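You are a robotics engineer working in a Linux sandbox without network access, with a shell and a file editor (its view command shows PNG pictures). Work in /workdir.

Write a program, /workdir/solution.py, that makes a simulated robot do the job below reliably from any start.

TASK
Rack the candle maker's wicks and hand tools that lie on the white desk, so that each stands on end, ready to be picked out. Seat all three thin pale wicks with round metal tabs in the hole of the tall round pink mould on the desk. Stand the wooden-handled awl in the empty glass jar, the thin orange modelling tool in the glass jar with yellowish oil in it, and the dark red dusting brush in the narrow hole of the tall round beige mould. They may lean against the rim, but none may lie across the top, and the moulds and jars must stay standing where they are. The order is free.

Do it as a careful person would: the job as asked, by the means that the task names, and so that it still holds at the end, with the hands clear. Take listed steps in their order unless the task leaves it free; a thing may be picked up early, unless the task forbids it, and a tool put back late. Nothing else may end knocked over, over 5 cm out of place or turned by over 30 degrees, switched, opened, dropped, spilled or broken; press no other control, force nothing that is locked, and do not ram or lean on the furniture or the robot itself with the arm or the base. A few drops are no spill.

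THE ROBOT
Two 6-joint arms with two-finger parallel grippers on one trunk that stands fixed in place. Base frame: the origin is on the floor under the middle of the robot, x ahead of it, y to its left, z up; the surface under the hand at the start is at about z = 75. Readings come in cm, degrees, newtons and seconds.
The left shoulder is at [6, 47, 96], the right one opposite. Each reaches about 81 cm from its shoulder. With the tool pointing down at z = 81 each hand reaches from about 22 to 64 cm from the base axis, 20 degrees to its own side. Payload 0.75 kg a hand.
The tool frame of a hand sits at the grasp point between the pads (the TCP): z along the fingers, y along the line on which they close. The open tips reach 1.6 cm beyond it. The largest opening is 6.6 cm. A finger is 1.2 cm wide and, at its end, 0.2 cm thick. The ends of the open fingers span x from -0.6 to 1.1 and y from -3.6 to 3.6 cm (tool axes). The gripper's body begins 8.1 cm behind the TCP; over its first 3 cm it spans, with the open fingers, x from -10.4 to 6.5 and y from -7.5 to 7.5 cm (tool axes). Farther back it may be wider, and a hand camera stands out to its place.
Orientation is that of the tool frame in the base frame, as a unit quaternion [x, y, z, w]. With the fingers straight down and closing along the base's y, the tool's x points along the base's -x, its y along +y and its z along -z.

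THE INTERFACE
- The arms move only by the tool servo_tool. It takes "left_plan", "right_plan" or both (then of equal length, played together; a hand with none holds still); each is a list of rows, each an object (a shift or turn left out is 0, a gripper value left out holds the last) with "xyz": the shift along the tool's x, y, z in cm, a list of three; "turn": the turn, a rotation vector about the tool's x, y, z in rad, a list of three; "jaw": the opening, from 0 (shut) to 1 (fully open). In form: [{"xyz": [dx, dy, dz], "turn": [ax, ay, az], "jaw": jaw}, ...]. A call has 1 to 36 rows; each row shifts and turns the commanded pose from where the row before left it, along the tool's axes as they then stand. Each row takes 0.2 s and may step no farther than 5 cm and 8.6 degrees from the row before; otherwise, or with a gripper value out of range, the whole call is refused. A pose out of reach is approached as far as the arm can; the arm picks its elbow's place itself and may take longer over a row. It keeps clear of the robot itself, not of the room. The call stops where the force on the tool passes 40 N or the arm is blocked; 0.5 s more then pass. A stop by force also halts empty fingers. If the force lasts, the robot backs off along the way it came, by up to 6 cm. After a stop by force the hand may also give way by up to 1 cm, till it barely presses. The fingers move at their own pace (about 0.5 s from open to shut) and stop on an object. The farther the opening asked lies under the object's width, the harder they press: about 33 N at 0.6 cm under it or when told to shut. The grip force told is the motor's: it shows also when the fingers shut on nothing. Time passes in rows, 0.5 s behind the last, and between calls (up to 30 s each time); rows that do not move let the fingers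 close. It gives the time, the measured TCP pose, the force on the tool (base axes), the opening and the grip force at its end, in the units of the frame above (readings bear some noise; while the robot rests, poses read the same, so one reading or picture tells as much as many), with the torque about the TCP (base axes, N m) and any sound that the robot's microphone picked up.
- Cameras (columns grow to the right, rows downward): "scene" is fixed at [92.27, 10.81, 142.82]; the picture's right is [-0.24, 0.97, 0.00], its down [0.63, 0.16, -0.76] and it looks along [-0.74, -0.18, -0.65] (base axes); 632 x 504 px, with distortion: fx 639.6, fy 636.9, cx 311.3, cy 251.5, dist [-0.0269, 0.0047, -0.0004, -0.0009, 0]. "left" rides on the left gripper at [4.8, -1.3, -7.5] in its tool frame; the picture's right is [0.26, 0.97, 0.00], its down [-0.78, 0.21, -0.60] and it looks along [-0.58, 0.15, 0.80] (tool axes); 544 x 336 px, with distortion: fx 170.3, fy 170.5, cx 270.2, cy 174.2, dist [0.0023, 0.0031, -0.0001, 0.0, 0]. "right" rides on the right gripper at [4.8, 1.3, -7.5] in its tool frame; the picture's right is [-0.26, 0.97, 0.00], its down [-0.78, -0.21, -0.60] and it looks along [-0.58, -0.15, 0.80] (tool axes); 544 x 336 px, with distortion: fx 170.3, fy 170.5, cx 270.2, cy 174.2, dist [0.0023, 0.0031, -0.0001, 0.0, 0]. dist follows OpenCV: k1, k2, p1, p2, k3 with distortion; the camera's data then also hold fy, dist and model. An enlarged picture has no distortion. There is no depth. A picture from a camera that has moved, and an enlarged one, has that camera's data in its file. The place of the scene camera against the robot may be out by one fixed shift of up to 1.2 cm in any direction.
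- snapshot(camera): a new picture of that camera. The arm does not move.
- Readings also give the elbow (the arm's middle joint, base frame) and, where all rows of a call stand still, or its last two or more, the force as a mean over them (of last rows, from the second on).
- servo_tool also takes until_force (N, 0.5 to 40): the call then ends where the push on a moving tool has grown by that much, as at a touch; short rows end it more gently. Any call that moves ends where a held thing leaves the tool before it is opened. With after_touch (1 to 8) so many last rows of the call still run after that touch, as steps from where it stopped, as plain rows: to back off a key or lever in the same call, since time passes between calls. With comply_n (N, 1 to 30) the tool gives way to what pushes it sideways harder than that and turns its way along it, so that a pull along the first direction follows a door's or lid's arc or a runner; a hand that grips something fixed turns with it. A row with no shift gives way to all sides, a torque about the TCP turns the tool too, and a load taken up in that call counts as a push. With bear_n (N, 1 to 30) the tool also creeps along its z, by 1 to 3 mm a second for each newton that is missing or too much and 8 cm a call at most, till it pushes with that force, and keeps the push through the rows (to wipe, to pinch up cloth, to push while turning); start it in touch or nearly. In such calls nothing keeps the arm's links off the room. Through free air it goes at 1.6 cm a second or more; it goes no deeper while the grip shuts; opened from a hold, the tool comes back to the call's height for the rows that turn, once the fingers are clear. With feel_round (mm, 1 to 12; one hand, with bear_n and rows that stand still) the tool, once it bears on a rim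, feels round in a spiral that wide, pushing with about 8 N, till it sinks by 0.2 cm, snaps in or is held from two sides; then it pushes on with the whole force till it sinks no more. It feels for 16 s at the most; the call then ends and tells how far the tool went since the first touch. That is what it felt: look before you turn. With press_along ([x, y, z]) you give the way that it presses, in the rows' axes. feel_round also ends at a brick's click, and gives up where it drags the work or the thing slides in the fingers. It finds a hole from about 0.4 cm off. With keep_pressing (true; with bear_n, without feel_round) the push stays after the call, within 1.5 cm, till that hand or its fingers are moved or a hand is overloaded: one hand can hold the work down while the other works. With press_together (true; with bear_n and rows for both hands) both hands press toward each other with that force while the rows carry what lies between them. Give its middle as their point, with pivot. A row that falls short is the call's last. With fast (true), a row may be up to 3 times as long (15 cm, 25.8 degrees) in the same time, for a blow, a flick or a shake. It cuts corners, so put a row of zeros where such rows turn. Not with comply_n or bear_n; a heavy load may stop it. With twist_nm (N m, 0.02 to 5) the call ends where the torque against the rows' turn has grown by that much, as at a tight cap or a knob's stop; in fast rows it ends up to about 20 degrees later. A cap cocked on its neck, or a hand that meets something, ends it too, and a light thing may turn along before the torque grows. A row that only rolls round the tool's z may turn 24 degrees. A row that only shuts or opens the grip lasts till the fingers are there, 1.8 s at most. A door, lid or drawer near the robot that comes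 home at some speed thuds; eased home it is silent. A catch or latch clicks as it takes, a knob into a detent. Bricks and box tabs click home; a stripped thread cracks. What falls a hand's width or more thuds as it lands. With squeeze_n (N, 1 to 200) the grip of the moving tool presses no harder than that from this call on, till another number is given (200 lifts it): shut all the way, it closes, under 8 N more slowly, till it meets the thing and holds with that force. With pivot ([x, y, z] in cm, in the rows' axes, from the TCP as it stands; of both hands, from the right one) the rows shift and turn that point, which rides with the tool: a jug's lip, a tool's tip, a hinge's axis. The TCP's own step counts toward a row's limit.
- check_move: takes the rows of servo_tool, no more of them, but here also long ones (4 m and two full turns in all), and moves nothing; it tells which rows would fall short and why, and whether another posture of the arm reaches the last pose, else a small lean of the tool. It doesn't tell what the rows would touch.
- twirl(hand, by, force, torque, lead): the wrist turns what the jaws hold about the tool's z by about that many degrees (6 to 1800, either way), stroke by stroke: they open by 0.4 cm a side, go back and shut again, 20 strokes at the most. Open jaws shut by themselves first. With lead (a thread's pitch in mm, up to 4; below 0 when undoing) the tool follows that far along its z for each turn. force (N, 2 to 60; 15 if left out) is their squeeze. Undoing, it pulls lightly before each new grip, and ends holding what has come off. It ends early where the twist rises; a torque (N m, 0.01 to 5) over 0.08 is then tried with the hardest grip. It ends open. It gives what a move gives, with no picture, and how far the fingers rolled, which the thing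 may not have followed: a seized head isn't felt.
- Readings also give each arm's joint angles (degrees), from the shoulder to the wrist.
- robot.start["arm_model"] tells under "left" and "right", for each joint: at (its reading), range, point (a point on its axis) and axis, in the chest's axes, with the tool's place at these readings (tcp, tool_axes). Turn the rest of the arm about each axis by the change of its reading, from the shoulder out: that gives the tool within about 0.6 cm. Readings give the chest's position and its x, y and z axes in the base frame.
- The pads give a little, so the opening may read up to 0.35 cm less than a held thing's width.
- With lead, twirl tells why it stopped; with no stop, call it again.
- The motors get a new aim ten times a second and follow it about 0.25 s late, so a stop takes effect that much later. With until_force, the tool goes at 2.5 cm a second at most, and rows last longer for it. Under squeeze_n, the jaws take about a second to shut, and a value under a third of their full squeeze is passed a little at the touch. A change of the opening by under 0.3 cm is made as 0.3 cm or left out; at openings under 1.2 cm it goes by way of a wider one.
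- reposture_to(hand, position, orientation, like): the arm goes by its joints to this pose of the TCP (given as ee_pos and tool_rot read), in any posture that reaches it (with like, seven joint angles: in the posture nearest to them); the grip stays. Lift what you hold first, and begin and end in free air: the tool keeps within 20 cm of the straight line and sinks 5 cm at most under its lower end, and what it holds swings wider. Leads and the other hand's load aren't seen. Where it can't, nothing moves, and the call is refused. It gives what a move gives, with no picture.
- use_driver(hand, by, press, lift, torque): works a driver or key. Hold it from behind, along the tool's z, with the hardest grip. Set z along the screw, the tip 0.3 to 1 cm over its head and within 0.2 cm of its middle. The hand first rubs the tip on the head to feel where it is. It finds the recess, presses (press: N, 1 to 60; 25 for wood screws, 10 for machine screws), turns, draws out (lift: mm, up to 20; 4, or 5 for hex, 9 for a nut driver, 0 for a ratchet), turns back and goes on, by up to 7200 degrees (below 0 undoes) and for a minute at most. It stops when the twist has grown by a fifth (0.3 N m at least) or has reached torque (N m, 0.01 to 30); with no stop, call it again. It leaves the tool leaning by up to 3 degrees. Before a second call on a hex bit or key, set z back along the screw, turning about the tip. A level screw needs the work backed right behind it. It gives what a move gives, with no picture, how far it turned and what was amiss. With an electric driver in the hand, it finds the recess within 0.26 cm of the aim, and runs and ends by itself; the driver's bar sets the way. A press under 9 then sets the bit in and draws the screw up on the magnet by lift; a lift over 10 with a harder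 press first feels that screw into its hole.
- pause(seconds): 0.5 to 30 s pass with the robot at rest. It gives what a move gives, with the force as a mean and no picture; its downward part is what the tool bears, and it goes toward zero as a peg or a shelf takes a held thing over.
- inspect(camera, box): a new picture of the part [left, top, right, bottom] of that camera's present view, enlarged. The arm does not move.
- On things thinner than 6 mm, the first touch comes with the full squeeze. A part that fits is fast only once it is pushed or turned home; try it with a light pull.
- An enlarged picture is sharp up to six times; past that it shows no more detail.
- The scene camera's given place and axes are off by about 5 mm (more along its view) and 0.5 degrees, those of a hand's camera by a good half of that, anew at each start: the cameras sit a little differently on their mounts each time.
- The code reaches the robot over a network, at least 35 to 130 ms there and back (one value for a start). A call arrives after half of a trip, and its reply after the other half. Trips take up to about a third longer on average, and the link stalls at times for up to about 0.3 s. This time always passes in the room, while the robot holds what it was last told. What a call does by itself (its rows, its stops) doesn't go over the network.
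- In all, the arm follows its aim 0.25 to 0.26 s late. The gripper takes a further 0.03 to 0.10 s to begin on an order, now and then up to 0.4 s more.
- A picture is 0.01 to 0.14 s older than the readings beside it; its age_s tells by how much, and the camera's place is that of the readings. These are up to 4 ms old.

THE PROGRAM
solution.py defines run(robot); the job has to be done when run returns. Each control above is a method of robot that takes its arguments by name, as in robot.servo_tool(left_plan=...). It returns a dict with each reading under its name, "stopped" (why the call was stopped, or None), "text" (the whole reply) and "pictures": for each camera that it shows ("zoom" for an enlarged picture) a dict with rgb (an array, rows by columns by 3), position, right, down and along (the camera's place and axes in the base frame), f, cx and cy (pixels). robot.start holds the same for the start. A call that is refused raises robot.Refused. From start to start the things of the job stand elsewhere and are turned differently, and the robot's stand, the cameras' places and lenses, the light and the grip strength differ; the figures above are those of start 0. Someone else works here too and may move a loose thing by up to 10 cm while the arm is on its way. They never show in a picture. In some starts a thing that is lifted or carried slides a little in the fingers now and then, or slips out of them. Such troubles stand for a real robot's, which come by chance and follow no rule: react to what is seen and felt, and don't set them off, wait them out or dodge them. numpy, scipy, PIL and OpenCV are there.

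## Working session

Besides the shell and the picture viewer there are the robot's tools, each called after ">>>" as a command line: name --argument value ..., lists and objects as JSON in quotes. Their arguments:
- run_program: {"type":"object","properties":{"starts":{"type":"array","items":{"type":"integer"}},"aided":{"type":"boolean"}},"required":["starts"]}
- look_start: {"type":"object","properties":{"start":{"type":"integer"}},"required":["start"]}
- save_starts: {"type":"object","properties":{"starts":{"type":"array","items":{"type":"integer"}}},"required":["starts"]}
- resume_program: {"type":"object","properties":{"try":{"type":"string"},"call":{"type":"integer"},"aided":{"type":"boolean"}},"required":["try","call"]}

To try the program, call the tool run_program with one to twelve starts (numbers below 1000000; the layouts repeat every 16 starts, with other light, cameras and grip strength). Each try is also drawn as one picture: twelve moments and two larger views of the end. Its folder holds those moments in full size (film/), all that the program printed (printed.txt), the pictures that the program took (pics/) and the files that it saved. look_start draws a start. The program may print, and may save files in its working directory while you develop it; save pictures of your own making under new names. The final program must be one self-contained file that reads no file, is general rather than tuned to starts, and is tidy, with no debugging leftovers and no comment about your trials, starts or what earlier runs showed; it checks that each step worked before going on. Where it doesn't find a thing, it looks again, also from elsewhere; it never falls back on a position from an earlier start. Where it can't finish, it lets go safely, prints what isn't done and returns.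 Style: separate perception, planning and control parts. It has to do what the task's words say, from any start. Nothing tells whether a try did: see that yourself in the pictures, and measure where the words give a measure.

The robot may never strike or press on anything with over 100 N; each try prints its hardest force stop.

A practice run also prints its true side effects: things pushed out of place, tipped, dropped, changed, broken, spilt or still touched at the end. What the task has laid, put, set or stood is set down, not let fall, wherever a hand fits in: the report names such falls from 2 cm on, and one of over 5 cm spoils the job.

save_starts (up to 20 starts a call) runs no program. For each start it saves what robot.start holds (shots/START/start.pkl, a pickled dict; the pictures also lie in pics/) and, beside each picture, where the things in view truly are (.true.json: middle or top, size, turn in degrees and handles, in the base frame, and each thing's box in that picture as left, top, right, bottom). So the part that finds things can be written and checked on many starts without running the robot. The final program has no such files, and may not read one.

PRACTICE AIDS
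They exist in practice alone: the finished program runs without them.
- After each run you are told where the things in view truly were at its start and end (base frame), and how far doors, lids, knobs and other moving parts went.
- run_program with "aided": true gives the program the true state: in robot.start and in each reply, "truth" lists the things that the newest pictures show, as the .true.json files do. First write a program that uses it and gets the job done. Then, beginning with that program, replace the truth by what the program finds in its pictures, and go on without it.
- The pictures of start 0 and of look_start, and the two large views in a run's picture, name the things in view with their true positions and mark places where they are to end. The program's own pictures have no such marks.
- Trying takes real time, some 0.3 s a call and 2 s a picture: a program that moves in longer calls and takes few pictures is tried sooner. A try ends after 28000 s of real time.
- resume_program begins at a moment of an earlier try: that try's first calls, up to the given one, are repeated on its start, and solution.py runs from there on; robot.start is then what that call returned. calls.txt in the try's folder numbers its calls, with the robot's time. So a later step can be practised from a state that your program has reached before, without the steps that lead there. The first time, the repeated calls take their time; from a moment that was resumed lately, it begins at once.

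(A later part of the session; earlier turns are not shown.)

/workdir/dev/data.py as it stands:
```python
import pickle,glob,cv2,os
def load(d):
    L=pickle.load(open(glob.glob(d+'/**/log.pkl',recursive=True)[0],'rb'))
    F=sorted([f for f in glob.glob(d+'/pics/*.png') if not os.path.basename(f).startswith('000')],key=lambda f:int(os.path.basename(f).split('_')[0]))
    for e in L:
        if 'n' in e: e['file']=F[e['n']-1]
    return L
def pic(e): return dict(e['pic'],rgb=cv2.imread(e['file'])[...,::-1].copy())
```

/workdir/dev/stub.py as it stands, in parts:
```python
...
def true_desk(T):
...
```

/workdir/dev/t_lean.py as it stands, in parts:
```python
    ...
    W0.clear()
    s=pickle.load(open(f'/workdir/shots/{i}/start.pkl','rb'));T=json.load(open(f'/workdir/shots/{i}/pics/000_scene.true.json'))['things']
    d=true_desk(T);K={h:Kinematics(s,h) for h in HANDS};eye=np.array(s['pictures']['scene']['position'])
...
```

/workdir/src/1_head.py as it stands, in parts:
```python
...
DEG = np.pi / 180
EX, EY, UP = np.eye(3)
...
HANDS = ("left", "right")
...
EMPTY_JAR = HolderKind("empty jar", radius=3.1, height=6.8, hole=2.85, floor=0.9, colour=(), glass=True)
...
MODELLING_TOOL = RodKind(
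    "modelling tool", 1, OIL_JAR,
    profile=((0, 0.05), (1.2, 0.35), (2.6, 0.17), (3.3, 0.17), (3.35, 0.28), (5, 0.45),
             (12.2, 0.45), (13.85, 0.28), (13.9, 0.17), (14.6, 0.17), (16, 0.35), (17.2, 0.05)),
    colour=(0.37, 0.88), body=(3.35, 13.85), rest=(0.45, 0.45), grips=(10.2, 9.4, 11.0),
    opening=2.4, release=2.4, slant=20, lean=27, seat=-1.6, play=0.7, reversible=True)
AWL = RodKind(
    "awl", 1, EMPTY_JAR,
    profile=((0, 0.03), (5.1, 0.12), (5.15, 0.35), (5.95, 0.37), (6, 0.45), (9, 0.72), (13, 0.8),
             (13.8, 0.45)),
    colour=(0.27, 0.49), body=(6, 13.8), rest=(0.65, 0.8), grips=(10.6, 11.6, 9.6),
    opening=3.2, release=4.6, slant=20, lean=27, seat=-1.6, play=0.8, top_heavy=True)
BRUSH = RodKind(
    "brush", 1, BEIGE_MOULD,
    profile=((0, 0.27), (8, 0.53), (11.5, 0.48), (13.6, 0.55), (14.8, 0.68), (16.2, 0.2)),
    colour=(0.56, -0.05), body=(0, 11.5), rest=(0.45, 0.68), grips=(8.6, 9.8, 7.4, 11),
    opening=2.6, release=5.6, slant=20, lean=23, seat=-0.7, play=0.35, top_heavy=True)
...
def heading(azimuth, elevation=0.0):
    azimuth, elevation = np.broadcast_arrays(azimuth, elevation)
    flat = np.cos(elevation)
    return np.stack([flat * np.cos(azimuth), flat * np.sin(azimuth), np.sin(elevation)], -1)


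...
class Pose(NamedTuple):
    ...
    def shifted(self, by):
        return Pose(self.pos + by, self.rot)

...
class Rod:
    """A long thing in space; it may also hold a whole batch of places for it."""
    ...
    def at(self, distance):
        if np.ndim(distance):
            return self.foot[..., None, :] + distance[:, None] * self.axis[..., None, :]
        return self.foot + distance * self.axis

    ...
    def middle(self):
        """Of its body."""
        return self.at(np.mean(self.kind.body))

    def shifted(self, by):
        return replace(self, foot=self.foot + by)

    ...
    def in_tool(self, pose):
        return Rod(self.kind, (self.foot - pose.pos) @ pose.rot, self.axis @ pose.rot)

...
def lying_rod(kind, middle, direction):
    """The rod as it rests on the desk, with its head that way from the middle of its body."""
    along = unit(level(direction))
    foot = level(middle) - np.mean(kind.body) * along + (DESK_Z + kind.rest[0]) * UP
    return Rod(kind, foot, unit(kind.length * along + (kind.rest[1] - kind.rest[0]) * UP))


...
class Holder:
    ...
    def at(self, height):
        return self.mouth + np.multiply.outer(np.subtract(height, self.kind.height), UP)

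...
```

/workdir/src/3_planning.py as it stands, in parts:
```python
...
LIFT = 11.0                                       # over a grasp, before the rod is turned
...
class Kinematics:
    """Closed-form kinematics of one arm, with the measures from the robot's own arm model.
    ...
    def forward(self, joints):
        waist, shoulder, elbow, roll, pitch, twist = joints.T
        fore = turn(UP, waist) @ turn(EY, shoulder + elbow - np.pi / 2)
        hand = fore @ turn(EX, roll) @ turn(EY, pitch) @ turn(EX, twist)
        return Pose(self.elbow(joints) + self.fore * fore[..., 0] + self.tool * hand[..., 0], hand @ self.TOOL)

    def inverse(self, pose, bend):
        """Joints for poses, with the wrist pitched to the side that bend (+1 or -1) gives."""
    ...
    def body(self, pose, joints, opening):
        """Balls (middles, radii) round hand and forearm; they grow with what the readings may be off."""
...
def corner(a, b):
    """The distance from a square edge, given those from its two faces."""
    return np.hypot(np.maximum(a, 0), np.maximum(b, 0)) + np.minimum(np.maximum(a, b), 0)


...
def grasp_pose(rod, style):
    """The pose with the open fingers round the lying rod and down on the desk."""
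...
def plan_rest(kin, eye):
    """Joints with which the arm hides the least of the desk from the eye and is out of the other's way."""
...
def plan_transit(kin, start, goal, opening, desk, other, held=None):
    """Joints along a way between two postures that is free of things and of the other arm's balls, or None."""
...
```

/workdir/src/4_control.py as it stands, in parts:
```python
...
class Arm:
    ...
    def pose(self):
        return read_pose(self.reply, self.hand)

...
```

```bash
cd /workdir; head -60 runs/066_start736/out.txt | cut -c1-210; sed -n 14,32p runs/066_start736/calls.txt | cut -c1-200
```

```text
   4 c14 survey scene p 0.97 [40.2 22.2] b 0.93 [ 45.8 -23.5] j 0.91 [48.1  8. ] e 0.95 [49.  -5.1] | b 1.09 [ 23. -19.] a 1.09 [23.  9.] m 1.04 [ 33. -11.] w 0.86 [36. 13.] w 0.85 [25. 29.] w 0.74 [25. 21.]
   4 c14 RACK wick [35.59 12.61 75.32] 0.8 left [7.8 1.  5.  0. ] [-47.  31.  88.  -4.  64. -45.]
  11 c19   close 0.70 [ 1.24 -0.58] 2.5
  12 c22   close 0.73 [-0.05 -0.06] 0.0
  14 c24     nb jar with oil s 0.89 0.0 r-0
STOP c27 3 (left hand):  at 40 N ; the commanded pose is now the measured one
Trying again: stopped in row 3 (left hand): the force on the tool passed its limit at 40 N (the readings are from after the stop); the commanded pose is now the measured one
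  22 c41 survey scene p 0.99 [37.1 16.8] b 0.93 [ 47.  -24.1] j 0.91 [49.3  7.4] e 0.96 [50.2 -5.7] | b 1.09 [ 25. -20.] a 1.09 [24.  8.] m 1.04 [ 34. -12.] w 0.85 [26. 28.] w 0.80 [37. 12.]
  22 c41 RACK wick [26.12 28.1  75.32] 1.0 left [7.8 1.  0.  0. ] [-44.   2. 135.   0.  44. 135.]
  32 c46   close 0.65 [ 0.51 -0.36] 2.0
  37 c52   close 0.60 [0.94 0.33] 0.0
  42 c58   ease 0 2.9 2.9 0.00
  42 c58   feel True [0.02 0.03 0.04]
  44 c59   jaws 1.44 -> 0.07
  46 c60   seating 0.2 [-16.  42.  99. -81. 100. 142.] [-0.65  0.   -3.9 ] away [0.47 0.82 0.33]
  50 c63     nb pink mould s 0.95 0.0 r0
  50 c64     nb jar with oil s 0.98 0.0 r-0
  50 c65     held 0.93 [-0.08 -0.7  -0.29] pin s 0.98 0.0 r0
  55 c72     held 0.98 [-0.71  0.14 -0.42] pin r 0.88 1.5 r-2
  55 c72   measured rough [-1.16 -0.18  2.6 ] doubt 0.19 mis 0.1 tilt 1.0 
  64 c81     tab 0.96 [0.08 0.17 0.02] pin s 0.87 0.1 r-0
  64 c85     tab 0.96 [ 0.02 -0.06 -0.05] pin r 0.98 1.7 r-3
  64 c85   measured fine [-0.66  0.15  0.71] doubt 0.12 mis 0.0 tilt 0.6 
  78 c98   feel False [0.04 0.05 0.12]
  79 c99   jaws 0.07 -> 0.74
  93 c110   standing 1/1 views 2 1.01 [-0.6 -0.2  1.1] t2
  98 c122 survey scene p 1.01 [38.  16.7] b 0.93 [ 47.9 -24.1] j 0.91 [50.2  7.3] e 0.95 [51.2 -5.8] | b 1.09 [ 26. -20.] a 1.09 [25.  8.] m 1.04 [ 35. -12.] w 0.80 [38. 12.]
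  98 c122 RACK modelling tool [ 35.15 -12.21  75.45] 1.0 right [10.2  1.  18.   0. ] [ 55.  39.  76. -11.  80. -33.]
 106 c127   close 1.05 [-0.65 -0.72] 1.7
 107 c129     nb beige mould s 0.91 0.1 r0
 107 c130     nb empty jar s 0.87 0.0 r-0
 110 c134   close 1.04 [0.26 0.16] 0.3
 116 c141   ease 1 5.5 4.4 0.00
 116 c141   feel True [0.03 0.16 0.31]
 118 c142   jaws 2.44 -> 0.78
 120 c143   seating 0.5 [ 59.  51.  46. -35.  36.  21.] [-0.  -1.6 -5.9] away [-0.78 -0.53  0.33]
 123 c146     nb jar with oil s 0.94 0.0 r-0
 123 c147     nb empty jar s 0.89 0.0 r0
 123 c148     held 0.71 [-0.85  0.16  0.84] pin s 0.88 0.0 r-0
 129 c155     held 0.84 [ 0.33 -0.67  0.47] pin l 0.67 0.3 r0
 129 c155   measured rough [-1.35  0.    2.97] doubt 0.39 mis 0.2 tilt 28.0 
 138 c164     held 0.83 [-0.68  0.5  -0.06] pin s 0.81 0.0 r-0
 138 c168     held 0.90 [ 0.03 -0.49  0.04] pin l 0.69 0.9 r0
 138 c168   measured fine [-0.46  0.14  0.51] doubt 0.38 mis 0.1 tilt 25.8 
 157 c187   feel False [ 0.06  0.06 -0.01]
 159 c188   jaws 0.78 -> 2.37
 164 c192   NOPIN s 0.24 0.9 r0
 175 c206   standing 1/1 views 2 0.60 [-0.8  3.1  1.1] t36
 182 c218 survey scene p 0.90 [38.3 15.9] b 0.93 [ 48.2 -24.9] j 0.80 [48.1  6. ] e 0.94 [51.4 -6.6] | b 1.10 [ 26. -21.] a 1.09 [25.  7.] w 0.64 [38. 11.]
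 189 c230 survey left p 0.90 [38.3 15.9] b 0.93 [ 48.2 -24.9] j 0.80 [48.1  6. ] e 0.94 [51.4 -6.6] | b 1.10 [ 26. -21.] a 1.09 [25.  7.] w 0.65 [27. 19.] w 0.64 [38. 11.]
 194 c244 survey left p 0.90 [38.3 15.9] b 0.93 [ 48.2 -24.9] j 0.80 [48.1  6. ] e 0.94 [51.4 -6.6] | b 1.10 [ 26. -21.] a 1.09 [25.  7.] w 0.65 [27. 19.] w 0.64 [38. 11.]
 200 c257 survey left p 0.90 [38.3 15.9] b 0.93 [ 48.2 -24.9] j 0.80 [48.1  6. ] e 0.94 [51.4 -6.6] | b 1.10 [ 26. -21.] a 1.09 [25.  7.] w 0.65 [27. 19.] w 0.64 [38. 11.]
 210 c276 survey left p 0.90 [38.3 15.9] b 0.93 [ 48.2 -24.9] j 0.80 [48.1  6. ] e 0.94 [51.4 -6.6] | b 1.10 [ 26. -21.] a 1.09 [25.  7.] w 0.65 [27. 19.] w 0.64 [38. 11.]
 222 c292 survey right p 0.90 [38.3 15.9] b 0.93 [ 48.2 -24.9] j 0.80 [48.1  6. ] e 0.94 [51.4 -6.6] | b 1.10 [ 26. -21.] a 1.09 [25.  7.] w 0.65 [27. 19.] w 0.64 [38. 11.]
 228 c307 survey right p 0.90 [38.3 15.9] b 0.93 [ 48.2 -24.9] j 0.80 [48.1  6. ] e 0.94 [51.4 -6.6] | b 1.10 [ 26. -21.] a 1.09 [25.  7.] w 0.65 [27. 19.] w 0.64 [38. 11.]
 234 c322 survey right p 0.90 [38.3 15.9] b 0.93 [ 48.2 -24.9] j 0.80 [48.1  6. ] e 0.94 [51.4 -6.6] | b 1.10 [ 26. -21.] a 1.09 [25.  7.] w 0.65 [27. 19.] w 0.64 [38. 11.]
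 240 c336 survey right p 0.90 [38.3 15.9] b 0.93 [ 48.2 -24.9] j 0.80 [48.1  6. ] e 0.94 [51.4 -6.6] | b 1.10 [ 26. -21.] a 1.09 [25.  7.] w 0.71 [27. 17.] w 0.67 [38. 10.]
 245 c338 RACK wick [27.34 17.13 75.32] 4.6 left [7.8 1.  0.  0. ] [-55.  15. 115.   0.  50. 123.]
 252 c343   close 0.61 [-0.91  2.56] -0.0
Trying again: the wick is not where it was seen
14 5.6 s inspect
15 7.7 s check_move
16 10.1 s servo_tool
17 10.9 s servo_tool
18 11.1 s snapshot
19 11.2 s inspect
20 12.3 s servo_tool
21 12.4 s snapshot
22 12.6 s inspect
23 13.6 s servo_tool
24 13.7 s inspect
25 15.0 s servo_tool
26 16.2 s servo_tool
27 17.4 s servo_tool
28 18.2 s servo_tool
29 19.6 s servo_tool
30 19.8 s check_move
31 22.2 s servo_tool
32 22.3 s inspect
```

View /workdir/runs/066_start736/film.png

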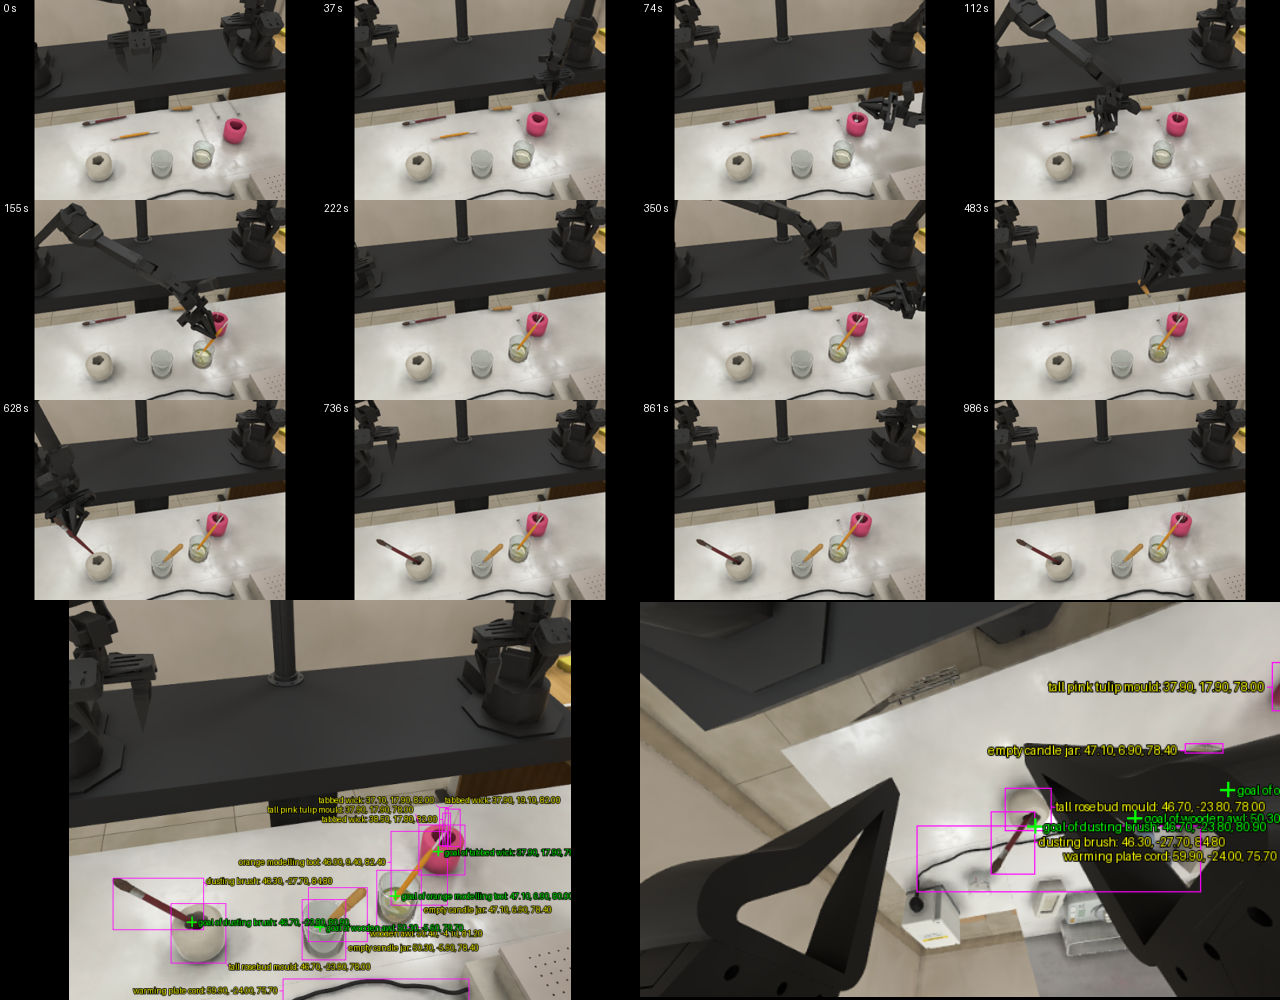

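```bash
cd /workdir; sed -n 183,193p runs/066_start736/calls.txt; sed -n '/^class Eyes/,$p' src/2_perception.py; sed -n '/^def find_holders/,/^def [a-z_]*rod/p' src/2_perception.py | head -90; cat > solution.py <<'E'
def run(robot):
    r = robot.snapshot(camera="scene")
    for o in r["truth"] if isinstance(r["truth"], list) else r["truth"]["things"]:
        if 'jar' in o['name'] or 'mould' in o['name'] or 'orange' in o['name'] or 'awl' in o['name']:
            print(o['name'], o['centre'], o.get('yaw'))
    robot.snapshot(camera="right")
    robot.snapshot(camera="left")
E
```

```text
183 153.9 s servo_tool
184 154.9 s servo_tool
185 155.7 s servo_tool
186 156.5 s servo_tool
187 157.3 s servo_tool
188 158.8 s servo_tool
189 160.6 s servo_tool
190 160.7 s check_move
191 164.2 s servo_tool
192 164.3 s inspect
193 165.7 s servo_tool
class Eyes:
    """Takes enlarged pictures with the three cameras."""

    def __init__(self, robot):
        self.robot = robot
        self.scene = View.of(robot.start["pictures"]["scene"])

    def _whole(self, camera):
        return self.scene if camera == "scene" else View.of(self.robot.snapshot(camera=camera)["pictures"][camera])

    def _part(self, camera, whole, low, high):
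        reply = self.robot.inspect(camera=camera, box=[int(edge) for edge in (*low, *high)])
        return View.of(reply["pictures"]["zoom"], whole.tint).but(place=whole.place)

    def look(self, camera, points, margin):
        """A view of the points with a margin round them, as far as the camera takes them in."""
        whole = self._whole(camera)
        pixels = whole.project(np.array(points)[:, None] + margin * np.r_[np.eye(3), -np.eye(3)]).reshape(-1, 2)
        low = np.clip(pixels.min(0), 0, whole.size - 40)
        return self._part(camera, whole, low, np.clip(pixels.max(0), low + 40, whole.size))

    def plan(self, camera):
        """A plan of the desk; of a hand's camera, the part under it."""
        whole = self._whole(camera)
        spots = DESK_SPOTS
        if camera != "scene":
            spots = spots[np.linalg.norm(level(spots - whole.place), axis=1) < 32]
        tile = whole.size / 3
        stride = (whole.size - tile) / 3
        pixels = np.r_[whole.project(spots), [whole.size / 2]]
        pixels = pixels[np.all((pixels >= 0) & (pixels < whole.size), 1)]
        corners = stride * np.unique(np.clip(np.round((pixels - tile / 2) / stride), 0, 3).astype(int), axis=0)
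        tiles = [self._part(camera, whole, corner, corner + tile) for corner in corners]
        return plan_view(tiles, spots.min(0)[:2] - 6, spots.max(0)[:2] + 6)

    def lying(self, hand, rod, reach):
        """The lying rod as the hand's camera shows it, or None. In a burnt-out picture it may be faint."""
        view = self.look(hand, [rod.foot, rod.head], reach + 0.5).but(blur=0.7)
        seen = fit_lying(view, rod, (reach, reach))
        return seen if seen.score > SURE_ROD - 0.18 * ramp(burnt(view).mean(), 0.15, 0.4) else None

    def holder(self, camera, holder, points):
        """A view of the holder and the points, pinned to the holder; None if it doesn't show that.
        The scene camera has told where the holder is, while a hand's camera has to find it first."""
        seen, roll = holder, 0.3 * DEG
        if camera != "scene":
            wide = self.look(camera, [holder.at(4)], 10.0)
            seen, roll = sight_holder(wide, holder, (6, 6, 7 * DEG), (0.17, 0.17, 3.5 * DEG)), 4 * DEG
        points = np.r_[holder.mouth + 2 * np.array([EX, -EX, EY, -EY]), [holder.at(1.5)], points]
        view = self.look(camera, points + seen.mouth - holder.mouth, 3.0)
        seen = sight_holder(view, seen, (0.6, 0.6, roll, 2.0), (0.12, 0.12, roll / 2, 1.0))
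        return pin(view, seen, holder) if seen.score > SURE_HOLDER - 0.22 else None

def find_holders(plan, desk):
    """The holders in a plan of the desk. One that is still where it was is taken on less evidence."""
    found = {}
    for kind in HOLDER_KINDS:
        known = [desk.holders[kind].mouth] if kind in desk.holders else []
        best = SURE_HOLDER
        for holder in seek_holders(plan, kind, known):
            score = holder.score + sum(0.2 * (np.linalg.norm(holder.mouth - mouth) < 1) for mouth in known)
            free = all(np.linalg.norm(holder.mouth - other.mouth) > 5.5
                       for other in found.values() if other.kind is not kind)
            if score > best and free:
                found[kind], best = holder, score
    return found


def tab_shade(view, rod):
    """From -1 to 1, how much darker than the desk round it the foot of a lying rod is."""
    side = np.cross(UP, rod.axis)[None]
    tab = arc(rod.foot[None], side, UP[None], 0.6 * rod.kind.tab, np.arange(0, 360, 30))
    round_it = arc(rod.foot[None], side, -rod.axis[None], 3 * rod.kind.tab, np.arange(-30, 211, 20))
    tab, round_it = (view.sample(view.layer(tones), points)[..., 0] for points in (tab, round_it))
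    return np.tanh((np.percentile(round_it, 35) - tab.mean()) / 0.15)


def desk_share(view, rod):
    """How much of what is beside a lying rod looks like the white desk."""
    aside = (rod.kind.thickness / 2 + 0.8) * np.cross(UP, rod.axis)
    spots = rod.at(np.linspace(0, rod.kind.length, 12)) + np.array([[aside], [-aside]])
    bright, red, yellow = view.sample(view.layer(tones), spots).T
    return np.mean((bright > -0.6) & (np.hypot(red, yellow) < 0.13))


def seek_rods(plan, kind):
```

>>> resume_program --try "066_start736" --call 188 --aided true

```text
start 736: the program ran to its end; ended at 159 s after 3 calls; force stops 1, the hardest at 40 N; side effects: none; picture: runs/067_start736/film.png
truly, at the start (base frame, cm): tabbed wick middle [27.0, 20.0, 75.3], turned -90.0 degrees; tall pink tulip mould middle [41.8, 21.4, 78.0], turned -148.0 degrees; tabbed wick middle [37.0, 12.0, 75.4], turned -90.0 degrees; tabbed wick middle [27.0, 28.0, 75.3], turned -90.0 degrees; wooden awl middle [24.3, 5.0, 75.7], turned -96.0 degrees; empty candle jar middle [50.3, -5.6, 78.4], turned -169.0 degrees; orange modelling tool middle [34.2, -11.8, 75.5], turned -89.0 degrees; empty candle jar middle [49.4, 7.4, 78.4], turned -178.0 degrees; dusting brush middle [24.8, -21.8, 75.6], turned -86.0 degrees; tall rosebud mould middle [46.7, -23.8, 78.0], turned 87.0 degrees; warming plate cord middle [59.9, -24.0, 75.7]; warming plate middle [68.8, 26.3, 80.4], turned -88.0 degrees
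truly, at the end (base frame, cm): tabbed wick middle [27.0, 20.0, 75.3], turned -90.0 degrees; tall pink tulip mould middle [37.5, 16.7, 78.0], turned -153.0 degrees; tabbed wick middle [37.0, 12.0, 75.4], turned -90.0 degrees; tabbed wick middle [36.7, 16.8, 82.0], turned 0.0 degrees; wooden awl middle [24.3, 5.0, 75.7], turned -96.0 degrees; empty candle jar middle [50.3, -5.6, 78.4], turned -169.0 degrees; orange modelling tool middle [49.3, 10.1, 82.4], turned -94.0 degrees; empty candle jar middle [49.4, 7.4, 78.4], turned -178.0 degrees; dusting brush middle [24.8, -21.8, 75.6], turned -86.0 degrees; tall rosebud mould middle [46.7, -23.8, 78.0], turned 87.0 degrees; fan button middle [70.4, 4.1, 77.9], slid to -0.0 (shut 0.0, open 0.2); blue hand fan middle [72.5, 4.7, 76.8], turned -74.0 degrees; warming plate middle [68.8, 26.3, 80.4], turned -88.0 degrees; fan rotor middle [77.3, 6.1, 76.8], turned to 0.0 degrees (shut 0.0, open 360.0); warming plate cord middle [59.9, -24.0, 75.7]; small weighing cup middle [16.5, 67.5, 77.3], turned -90.0 degrees
truly, parts that move: fan rotor turns from 0 (shut) to 360 (open) degrees: 0 at the start, 0 to 0 on the way, 0 at the end; fan button slides from 0 (shut) to 2 (open) mm: -0 at the start, -0 to -0 on the way, -0 at the end
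tall pink tulip mould [37.5, 16.7, 78.0] -153.0
wooden awl [24.3, 5.0, 75.7] -96.0
empty candle jar [50.3, -5.6, 78.4] -169.0
orange modelling tool [49.3, 10.1, 82.4] -94.0
empty candle jar [49.4, 7.4, 78.4] -178.0
tall rosebud mould [46.7, -23.8, 78.0] 87.0
```

>>> resume_program --try "066_start736" --call 189 --aided true

```text
start 736: the program ran to its end; ended at 161 s after 3 calls; force stops 0; side effects: none; picture: runs/068_start736/film.png
truly, at the start (base frame, cm): tabbed wick middle [27.0, 20.0, 75.3], turned -90.0 degrees; tall pink tulip mould middle [41.8, 21.4, 78.0], turned -148.0 degrees; tabbed wick middle [37.0, 12.0, 75.4], turned -90.0 degrees; tabbed wick middle [27.0, 28.0, 75.3], turned -90.0 degrees; wooden awl middle [24.3, 5.0, 75.7], turned -96.0 degrees; empty candle jar middle [50.3, -5.6, 78.4], turned -169.0 degrees; orange modelling tool middle [34.2, -11.8, 75.5], turned -89.0 degrees; empty candle jar middle [49.4, 7.4, 78.4], turned -178.0 degrees; dusting brush middle [24.8, -21.8, 75.6], turned -86.0 degrees; tall rosebud mould middle [46.7, -23.8, 78.0], turned 87.0 degrees; warming plate cord middle [59.9, -24.0, 75.7]; warming plate middle [68.8, 26.3, 80.4], turned -88.0 degrees
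truly, at the end (base frame, cm): tabbed wick middle [27.0, 20.0, 75.3], turned -90.0 degrees; tall pink tulip mould middle [37.5, 16.7, 78.0], turned -153.0 degrees; tabbed wick middle [37.0, 12.0, 75.4], turned -90.0 degrees; tabbed wick middle [36.7, 16.8, 82.0], turned 0.0 degrees; wooden awl middle [24.3, 5.0, 75.7], turned -96.0 degrees; empty candle jar middle [50.3, -5.6, 78.4], turned -169.0 degrees; orange modelling tool middle [46.0, 9.4, 82.4], turned -70.0 degrees; empty candle jar middle [47.1, 6.9, 78.4], turned -150.0 degrees; dusting brush middle [24.8, -21.8, 75.6], turned -86.0 degrees; tall rosebud mould middle [46.7, -23.8, 78.0], turned 87.0 degrees; blue hand fan middle [72.5, 4.7, 76.8], turned -74.0 degrees; warming plate middle [68.8, 26.3, 80.4], turned -88.0 degrees; fan rotor middle [77.3, 6.1, 76.8], turned to 0.0 degrees (shut 0.0, open 360.0); warming plate cord middle [59.9, -24.0, 75.7]; small weighing cup middle [16.5, 67.5, 77.3], turned -90.0 degrees
truly, parts that move: fan button slides from 0 (shut) to 2 (open) mm: -0 at the start, -0 to -0 on the way, -0 at the end; fan rotor turns from 0 (shut) to 360 (open) degrees: 0 at the start, 0 to 0 on the way, 0 at the end
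tall pink tulip mould [37.5, 16.7, 78.0] -153.0
wooden awl [24.3, 5.0, 75.7] -96.0
empty candle jar [50.3, -5.6, 78.4] -169.0
orange modelling tool [46.0, 9.4, 82.4] -70.0
empty candle jar [47.1, 6.9, 78.4] -150.0
tall rosebud mould [46.7, -23.8, 78.0] 87.0
```

```bash
cd /workdir; ls runs/067_start736/pics | tail -8; python - <<'E'
import cv2,glob,numpy as np
rows=[]
for r in ('067','068'):
    F=sorted(glob.glob(f'runs/{r}_start736/pics/*.png'))
    s=[f for f in F if 'scene' in f][-1];h=[f for f in F if 'right' in f][-1]
    a=cv2.imread(s)[130:330,200:420];a=cv2.resize(a,(550,500),interpolation=cv2.INTER_CUBIC)
    b=cv2.resize(cv2.imread(h),(810,500),interpolation=cv2.INTER_CUBIC);rows.append(np.hstack([a,b]))
cv2.imwrite('tmp/a.png',np.vstack(rows))
E
```

```text
214_scene.json
214_scene.png
215_right.json
215_right.png
216_left.json
216_left.png
```

View /workdir/tmp/a.png

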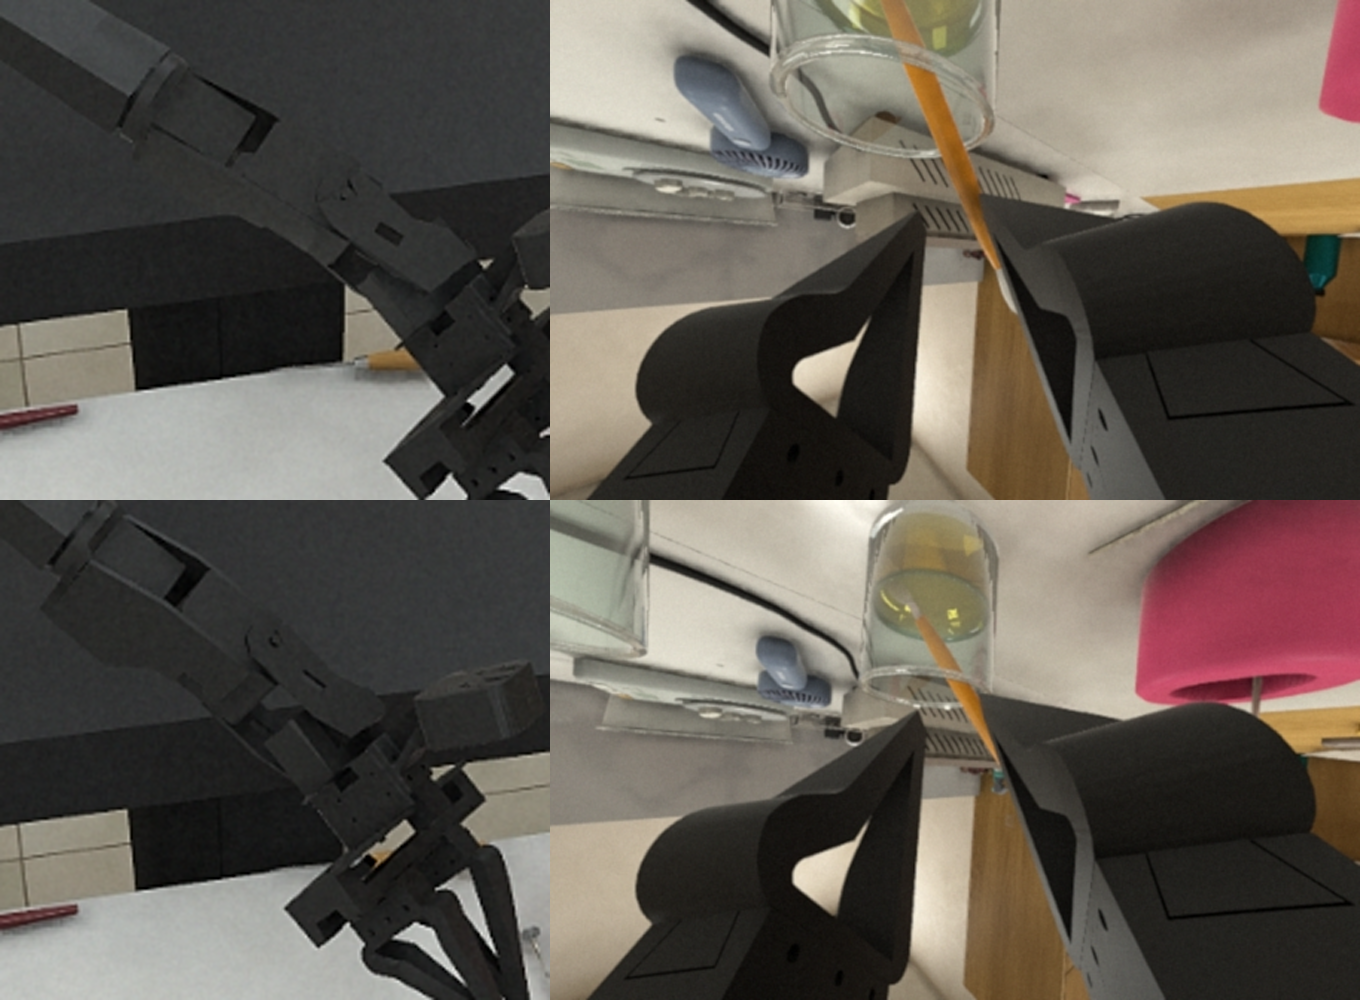

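```bash
cd /workdir; grep -E "survey scene|RACK|Trying|seating|NOPIN|TIGHT" runs/066_start733/out.txt | cut -c1-135; echo; grep -E "survey scene|RACK|Trying|seating|TIGHT" runs/066_start736/out.txt | tail -n +9| cut -c1-135
```

```text
   4 c15 survey scene p 1.01 [40.9 23.9] b 0.95 [ 47.2 -15.7] j 0.94 [52.4 11.1] e 0.92 [50.7  0.2] | b 1.06 [ 42. -28.] a 1.06 [25.  4
   4 c15 RACK wick [36.28 13.44 75.32] 0.8 left [7.8 1.  5.  0. ] [-46.  31.  89.  -4.  64. -44.]
  27 c44   seating 0.1 [-16.  23. 141.  45. -77. -11.] [-0.33 -0.56 -3.9 ] away [-0.47  0.82  0.33]
  33 c50   NOPIN s -0.00 0.0 r0
Trying again: the pink mould is not where it was seen
  39 c66 survey scene p 1.01 [39.3 31.5] b 0.95 [ 47.8 -17.9] j 0.94 [53.1  9. ] e 0.92 [51.4 -1.9] | b 1.06 [ 43. -31.] a 1.06 [26.  2
  39 c66   seating 0.1 [  7.  22. 145.  68. -84. -12.] [ 0.65  0.   -3.9 ] away [-0.47  0.82  0.33]
  91 c134 survey scene p 1.02 [39.4 32. ] b 0.94 [ 48.  -17.4] j 0.94 [53.2  9.5] e 0.92 [51.5 -1.4] | b 1.06 [ 43. -30.] a 1.06 [26.  
  91 c134 RACK wick [26.45 27.86 75.32] 4.8 left [7.8 1.  0.  0. ] [-43.   2. 134.   0.  44. 136.]
 114 c158   seating 3.8 [ 11.  27. 138.  85. -92. -14.] [-0.56 -0.33 -3.9 ] away [-0.24  0.91  0.33]
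 162 c221 survey scene p 1.00 [39.5 31.6] b 0.95 [ 48.1 -17.8] j 0.94 [53.3  9. ] e 0.92 [51.6 -1.9] | b 1.06 [ 43. -31.] a 1.06 [26.  
 162 c221 RACK modelling tool [ 33.46 -11.98  75.45] 1.2 left [10.2 -1.  25.   0. ] [-64.  52.  52.  -5.  51.  11.]
 186 c247   seating 0.2 [-46.  29.  84.  54.  43.  75.] [-0.8  -1.39 -5.9 ] away [-0.94 -0.02  0.33]
 233 c314 survey scene p 1.00 [39.  31.6] b 0.94 [ 47.6 -17.7] j 0.81 [53.1  9. ] e 0.92 [51.3 -1.9] | b 1.06 [ 43. -30.] a 1.06 [26.  
 233 c314 RACK awl [25.98  2.19 75.76] 2.7 right [10.6  1.   0.  -5. ] [  66.   41.   71.    5.   67. -155.]
 257 c337   seating 0.6 [  57.   41.   90. -141.   48.  125.] [ 0.8  -1.39 -5.9 ] away [-0.82 -0.46  0.33]
 265 c342   NOPIN s 0.40 0.8 r-0
Trying again: the empty jar is not where it was seen
 269 c355 survey scene p 1.00 [39.9 31.7] b 0.95 [ 48.5 -17.6] j 0.80 [53.9  9.1] e 0.95 [52.2 -0.7] | b 1.06 [ 44. -30.] w 0.72 [27. 2
 269 c355   seating 0.7 [ 44.  38.  98. -21. -47. -13.] [ 1.39 -0.8  -5.9 ] away [-0.48 -0.81  0.33]
 324 c429 survey scene p 1.00 [37.4 33.8] b 0.95 [ 46.  -15.5] j 0.80 [51.4 11.2] e 0.79 [49.8  1.4] | b 1.06 [ 41. -28.] w 0.72 [25. 2
 324 c429 RACK brush [ 41.21 -28.26  75.53] 1.3 right [ 8.6  1.  18.   0. ] [30. 32. 89. -3. 77. -8.]
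Trying again: the brush is not where it was seen
 333 c447 survey scene p 1.00 [39.4 31.5] b 0.95 [ 48.  -17.9] j 0.80 [53.4  8.9] e 0.79 [51.8 -1. ] | b 1.06 [ 43. -31.] w 0.72 [27. 1
 333 c447 RACK brush [ 43.13 -30.61  75.53] 1.2 right [ 8.6  1.  10.   0. ] [ 25.  27.  95.  -2.  67. -12.]
 354 c471   seating 0.5 [  48.   22.  128. -152.   52.  143.] [ 0.35 -0.61 -2.6 ] away [-0.85 -0.41  0.33]
 400 c531 survey scene p 1.00 [38.9 34.8] b 0.87 [ 47.5 -14.3] j 0.80 [52.9 12.2] e 0.79 [51.3  2.3] | w 0.73 [26. 23.]
 400 c531 RACK wick [26.02 22.59 75.32] 8.6 left [7.8 1.  0.  0. ] [-51.   8. 126.   0.  46. 128.]
Trying again: the wick is not where it was seen
 414 c549 survey scene p 1.00 [39.7 31.7] b 0.87 [ 48.4 -17.5] j 0.79 [53.7  9.1] e 0.79 [52.1 -0.8] | w 0.72 [27. 19.]
 414 c549 RACK wick [26.89 19.46 75.32] 8.5 left [7.8 1.  0.  0. ] [-53.  12. 120.   0.  48. 126.]
 436 c569   seating 7.1 [ 11.  37. 112. -69. 106. 151.] [-0.56  0.32 -3.9 ] away [0.24 0.91 0.33]
 497 c637 survey scene p 0.99 [39.7 31.6] b 0.87 [ 48.4 -17.5] j 0.80 [53.8  9. ] e 0.79 [52.2 -0.8] |

 120 c143   seating 0.5 [ 59.  51.  46. -35.  36.  21.] [-0.  -1.6 -5.9] away [-0.78 -0.53  0.33]
 182 c218 survey scene p 0.90 [38.3 15.9] b 0.93 [ 48.2 -24.9] j 0.80 [48.1  6. ] e 0.94 [51.4 -6.6] | b 1.10 [ 26. -21.] a 1.09 [25.  
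 245 c338 RACK wick [27.34 17.13 75.32] 4.6 left [7.8 1.  0.  0. ] [-55.  15. 115.   0.  50. 123.]
Trying again: the wick is not where it was seen
 258 c355 survey scene p 0.89 [37.4 18.5] b 0.93 [ 47.3 -22.5] j 0.82 [47.2  8.6] e 0.96 [50.6 -4.1] | b 1.09 [ 25. -18.] a 1.09 [25. 1
 320 c475 RACK wick [26.22 19.31 75.32] 4.8 left [7.8 1.  0.  0. ] [-54.  12. 120.   0.  48. 123.]
 340 c493   seating 3.2 [-11.  39. 107. -88.  94. 145.] [ 0.56 -0.33 -3.9 ] away [0.24 0.91 0.33]
 394 c553 survey scene p 0.86 [38.3 17.3] b 0.93 [ 48.2 -23.7] j 0.82 [48.2  7.3] e 0.94 [51.5 -5.3] | a 1.09 [25.  8.] b 1.09 [ 26. -1
 458 c673 RACK awl [25.43  8.36 75.76] 1.8 left [10.6 -1.  18.   5. ] [-56.  20. 109. -23.  43.  55.]
 479 c698   seating 0.6 [ -62.   43.   74.  -89.  -50. -141.] [-0.  -1.6 -5.9] away [-0.93  0.14  0.33]
 537 c772 survey scene p 0.86 [37.4 17.5] b 0.93 [ 47.3 -23.4] j 0.81 [47.3  7.5] e 0.81 [50.7 -5.1] | b 1.09 [ 25. -19.] w 0.65 [37. 1
 602 c892 RACK brush [ 24.9  -19.18  75.53] 1.7 right [ 8.6  1.  10.  -5. ] [ 49.   9. 125.  16.  44. 123.]
 622 c913   seating 0.3 [ 41.  17. 139.  43. -61.   7.] [ 0.   0.7 -2.6] away [-0.94 -0.07  0.33]
 670 c973 survey scene p 0.86 [37.4 17. ] b 0.83 [ 47.1 -23.7] j 0.79 [47.3  7.1] e 0.81 [50.6 -5.5] | w 0.65 [37. 12.]
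 735 c1103 survey scene p 0.86 [37.4 17. ] b 0.83 [ 47.2 -23.7] j 0.79 [47.3  7.1] e 0.82 [50.6 -5.5] | w 0.63 [37. 12.]
 780 c1153 survey scene p 0.86 [37.4 17. ] b 0.83 [ 47.2 -23.7] j 0.79 [47.2  7.3] e 0.81 [50.6 -5.5] | w 0.64 [37. 12.]
 844 c1273 RACK wick [36.89 10.64 75.32] 18.0 left [ 7.  1.  0. 10.] [-52.  38.  75.   6.  75. -55.]
Trying again: the wick is not seen under the fingers
 861 c1303 survey scene p 0.91 [37.8 19.7] b 0.83 [ 47.2 -22.2] j 0.81 [47.2  8.7] e 0.81 [50.6 -4.1] | w 0.67 [37. 14.]
 861 c1303 RACK wick [37.15 13.68 75.32] 31.6 left [  7.   1. -10.  16.] [-55.  34.  85.  19.  70. -61.]
 887 c1330   seating 5.7 [ -9.  43. 112. -90. 104. 155.] [ 0.    0.65 -3.9 ] away [0.24 0.91 0.33]
 942 c1389 survey scene p 0.91 [38.8 18.3] b 0.83 [ 48.2 -23.6] j 0.83 [48.3  7.2] e 0.81 [51.6 -5.4] |
```

```bash
cd /workdir; awk '/RACK/{b=($0~/awl/)} b' runs/066_start733/out.txt | head -20| cut -c1-130; sed -n 333,343p runs/066_start733/calls.txt; sed -n 1,45p dev/debug.py
```

```text
 233 c314 RACK awl [25.98  2.19 75.76] 2.7 right [10.6  1.   0.  -5. ] [  66.   41.   71.    5.   67. -155.]
 243 c319   close 0.93 [1.09 0.41] 6.0
 244 c322   close 0.93 [-0.22 -0.34] -0.3
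 248 c328   close 0.91 [-0.31  0.45] 1.3
 254 c335   ease 0 2.7 2.7 0.00
 254 c335   feel True [-0.09  0.06 -0.  ]
 256 c336   jaws 3.19 -> 1.37
 257 c337   seating 0.6 [  57.   41.   90. -141.   48.  125.] [ 0.8  -1.39 -5.9 ] away [-0.82 -0.46  0.33]
 265 c340     nb beige mould s 0.89 0.1 r-0
 265 c341     nb jar with oil s 0.81 0.1 r-0
 265 c342   NOPIN s 0.40 0.8 r-0
Trying again: the empty jar is not where it was seen
 269 c355 survey scene p 1.00 [39.9 31.7] b 0.95 [ 48.5 -17.6] j 0.80 [53.9  9.1] e 0.95 [52.2 -0.7] | b 1.06 [ 44. -30.] w 0.72 [
 269 c355   seating 0.7 [ 44.  38.  98. -21. -47. -13.] [ 1.39 -0.8  -5.9 ] away [-0.48 -0.81  0.33]
 276 c358 REPOSTURE
 277 c361     nb beige mould s 0.89 0.1 r-0
 277 c362     nb jar with oil s 0.81 0.1 r-0
 277 c363     nb empty jar s 0.88 0.1 r-0
 277 c364     held 0.95 [ 0.88 -1.42 -1.19] pin s 0.93 0.1 r-0
 282 c371     held 0.96 [-0.43 -0.35  0.38] pin l 0.70 0.2 r1
333 252.9 s servo_tool
334 253.6 s servo_tool
335 254.4 s servo_tool
336 255.6 s servo_tool
337 257.3 s servo_tool
338 257.6 s check_move
339 264.7 s servo_tool
340 265.0 s inspect
341 265.1 s inspect
342 265.2 s inspect
343 265.4 s check_move

# ---- development wrapper
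import pickle,traceback,time as _time
np.set_printoptions(precision=2,suppress=True,linewidth=200)
NAMES={'tabbed wick':WICK,'wooden awl':AWL,'orange modelling tool':MODELLING_TOOL,'dusting brush':BRUSH}
class Rec:
    def __init__(s,robot): s.r=robot;s.start=robot.start;s.Refused=robot.Refused;s.aided='truth' in robot.start;s.n=0;s.c=0;s.t=0;s.log=[];s.fits=[]
    def __getattr__(s,name):
        def call(**k):
            s.c+=1
            try: r=getattr(s.r,name)(**k)
            except s.Refused as e: L('REFUSED',name,np.array(k.get('like',0)),np.array(k.get('position',0)),e);raise
            if 'time_s' in r: s.t=r['time_s']
            for p in (r.get('pictures') or {}).values():
                if k.get('camera') in GAIN: p['rgb']=np.clip(np.asarray(p['rgb'],np.float32)*GAIN[k['camera']],0,255)
            if r.get('pictures'): s.n+=1
            if name=='reposture_to': L('REPOSTURE')
            if r.get('stopped'): print('STOP c%d'%s.c,r['stopped'][15:].replace('the force on the tool passed its limit','').replace('(the readings are from after the stop)',''))
            if any('out of reach' in a for a in r): L('OUTOFREACH',name,[(a,r[a]) for a in r if 'out of reach' in a])
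            if name=='check_move' and any('fall short' in a for a in r): L('CHECK',r['text'][:400])
            return r
        return call
R=None
GAIN={}
def L(*a): print('%4.0f c%d'%(R.t,R.c),*a,flush=True)
def draw_rod(im,v,r,c=(0,0,255)):
    s=np.linspace(0,r.kind.length,40);side=unit(np.cross(r.axis,r.foot-v.place));Q=r.kind.radius(s)[:,None]+(0.15 if r.kind.tab else 0)
    P=v.project(np.r_[r.at(s)+Q*side,(r.at(s)-Q*side)[::-1]]);cv2.polylines(im,[np.int32(P*16)],True,c,1,cv2.LINE_AA,4)
    P=v.project(arc(r.foot[None],side[None],np.cross(side,r.axis)[None],r.kind.tab or .1,np.arange(0,360,20))[0]);cv2.polylines(im,[np.int32(P*16)],True,(0,200,0),1,cv2.LINE_AA,4)
def draw_holder(im,v,h,c=(0,0,255)):
    for r,z in((h.kind.hole,0),(h.kind.radius,0),(h.kind.radius,h.kind.height)):
        for p in v.project(h.mouth-z*UP+r*heading(np.arange(0,360,10)*DEG)): cv2.circle(im,tuple(np.int32(p*16)),12,c,-1,cv2.LINE_AA,4)
def plain(x): return ('rod',x.kind.name,x.foot,x.axis) if isinstance(x,Rod) else ('holder',x.kind.name,x.mouth) if isinstance(x,Holder) else [plain(y) for y in x] if isinstance(x,(list,tuple)) else x
def save(tag,v,rods=(),holders=(),text='',args=()):
    im=np.ascontiguousarray(np.clip(v.rgb,0,255).astype(np.uint8))
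    for r in rods: draw_rod(im,v,r)
    for h in holders: draw_holder(im,v,h)
    cv2.putText(im,'c%d %s %s'%(R.c,tag,text),(4,22),0,0.7,(255,0,0),2)
    R.log.append(dict(tag=tag,c=R.c,n=getattr(v,'n',R.n),place=v.place,matrix=v.matrix,tint=v.tint,args=plain(args),jpg=cv2.imencode('.jpg',im[...,::-1],[1,80])[1]))
def wrap(owner,name):
    def deco(f):
        g=globals()[name] if owner is None else getattr(owner,name)
        h=lambda *a,**k:f(g,*a,**k)
        globals().__setitem__(name,h) if owner is None else setattr(owner,name,h)
    return deco
```

```bash
cd /workdir/dev; cat > t_733.py <<'E'
from lib import *
import json
i=509
s=pickle.load(open(f'/workdir/shots/{i}/start.pkl','rb'));T=json.load(open(f'/workdir/shots/{i}/pics/000_scene.true.json'))['things']
d=true_desk(T);K={h:Kinematics(s,h) for h in HANDS};eye=np.array(s['pictures']['scene']['position'])
rod=[r for r in d.lying if r.kind is AWL][0];print(rod.middle,rod.axis)
if rod.middle[0]>28: rod=lying_rod(AWL,rod.at(13.8-9.9),-rod.axis);print(rod.middle)
d.lying=[r for r in d.lying if r.kind is BRUSH];d.racked=[Rod(MODELLING_TOOL,-2.6*heading(1.0)-6*UP,heading(1.0,52*DEG))]
k=K['right'];pose=grasp_pose(rod,np.array([10.6,1,0,-5]));held=rod.in_tool(pose)
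up=pose.shifted(LIFT*UP+max(30-pose.pos[0],0)*EX);a=k.inverse(up,1);b=np.array([57,41,90,-141,48,125])*DEG
r=plan_rest(K['left'],eye);other=K['left'].body(K['left'].forward(r),r,6.6)
J=plan_transit(k,a,b,1.4,d,other,held);P=k.forward(J);pts,rad=k.body(P,J,1.4)
stem=P.pos[:,None]+held.at(np.linspace(0,13.8,8))@np.swapaxes(P.rot,1,2)
h=d.holders[EMPTY_JAR]
def g(p): return corner(np.linalg.norm(p[...,:2]-h.mouth[:2],axis=-1)-3.1,p[...,2]-h.mouth[2])
for n in range(0,len(J),3):
    j=np.argmin(g(pts[n])-rad);print(n,(J[n]/DEG).round(),P.pos[n].round(1),'hand %.1f'%(g(pts[n])-rad)[j],((pts[n,j]-P.pos[n])@P.rot[n]).round(1),'rod %.1f'%g(stem[n]).min(),(stem[n,0]-h.mouth).round(1))
E
python t_733.py
```

```text
[31.13  6.69 75.76] [0.78 0.63 0.01]
[26.47  2.91 75.76]
0 [  62.   43.   59.    5.   76. -158.] [30.   2.2 87.8] hand 15.9 [ 3.   7.5 -7.6] rod 14.4 [-13.   10.4   4.8]
3 [  64.   42.   60.   -3.   74. -143.] [31.   2.2 88.1] hand 16.6 [ 1.5  1.7 -0.6] rod 12.3 [-10.8   8.6   6.1]
6 [  66.   42.   60.  -10.   73. -128.] [32.   2.2 88.5] hand 15.8 [0.7 0.9 1.6] rod 11.2 [-9.   6.6  7.7]
9 [  67.   42.   61.  -18.   72. -114.] [32.9  2.2 88.9] hand 15.0 [0.7 0.9 1.6] rod 11.1 [-7.9  4.6  9.4]
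12 [ 69.  41.  62. -25.  70. -99.] [33.9  2.2 89.2] hand 14.3 [0.7 0.9 1.6] rod 12.0 [-7.2  2.6 11. ]
15 [ 70.  41.  64. -33.  69. -85.] [34.9  2.2 89.6] hand 13.7 [0.7 0.9 1.6] rod 12.8 [-7.   0.7 12.5]
18 [ 71.  42.  66. -40.  67. -70.] [35.9  2.2 90. ] hand 13.1 [0.7 0.  1.6] rod 13.2 [-7.2 -1.  13.6]
21 [ 71.  42.  68. -48.  66. -55.] [36.9  2.2 90.4] hand 12.5 [0.7 0.9 1.6] rod 13.3 [-7.5 -2.6 14.3]
24 [ 72.  42.  70. -56.  64. -41.] [37.8  2.1 90.7] hand 11.9 [0.7 0.9 1.6] rod 13.0 [-7.9 -4.  14.5]
27 [ 72.  42.  72. -63.  63. -26.] [38.8  2.1 91.1] hand 11.4 [0.7 0.9 1.6] rod 12.7 [-8.1 -5.2 14.3]
30 [ 72.  42.  75. -71.  61. -11.] [39.8  2.1 91.5] hand 11.0 [0.7 0.9 1.6] rod 12.3 [-8.  -6.1 13.6]
33 [ 71.  42.  77. -78.  60.   3.] [40.8  2.1 91.9] hand 10.6 [0.7 0.9 1.6] rod 12.0 [-7.7 -6.8 12.7]
36 [ 70.  42.  79. -86.  59.  18.] [41.7  2.1 92.2] hand 10.3 [0.7 0.9 1.6] rod 11.7 [-7.  -7.1 11.5]
39 [ 69.  42.  82. -93.  57.  32.] [42.7  2.1 92.6] hand 10.2 [0.7 0.9 1.6] rod 11.1 [-6.1 -7.2 10.2]
42 [  68.   42.   84. -101.   56.   47.] [43.7  2.1 93. ] hand 10.2 [0.7 0.9 1.6] rod 10.1 [-4.9 -6.9  8.8]
45 [  66.   41.   86. -108.   54.   62.] [44.7  2.  93.4] hand 10.2 [1.2 1.4 0.2] rod 8.6 [-3.7 -6.3  7.5]
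48 [  64.   41.   87. -116.   53.   76.] [45.7  2.  93.7] hand 10.0 [ 1.8  2.  -1.6] rod 6.8 [-2.4 -5.3  6.2]
51 [  62.   41.   89. -123.   51.   91.] [46.6  2.  94.1] hand 8.8 [ 6.4  2.6 -6.4] rod 5.3 [-1.2 -4.1  5.1]
54 [  60.   41.   90. -131.   50.  106.] [47.6  2.  94.5] hand 7.8 [ 6.4  2.6 -6.4] rod 4.3 [-0.2 -2.6  4.3]
57 [  58.   41.   90. -138.   48.  120.] [48.6  2.  94.9] hand 7.2 [ 6.4  2.6 -6.4] rod 3.6 [ 0.6 -1.   3.6]
```

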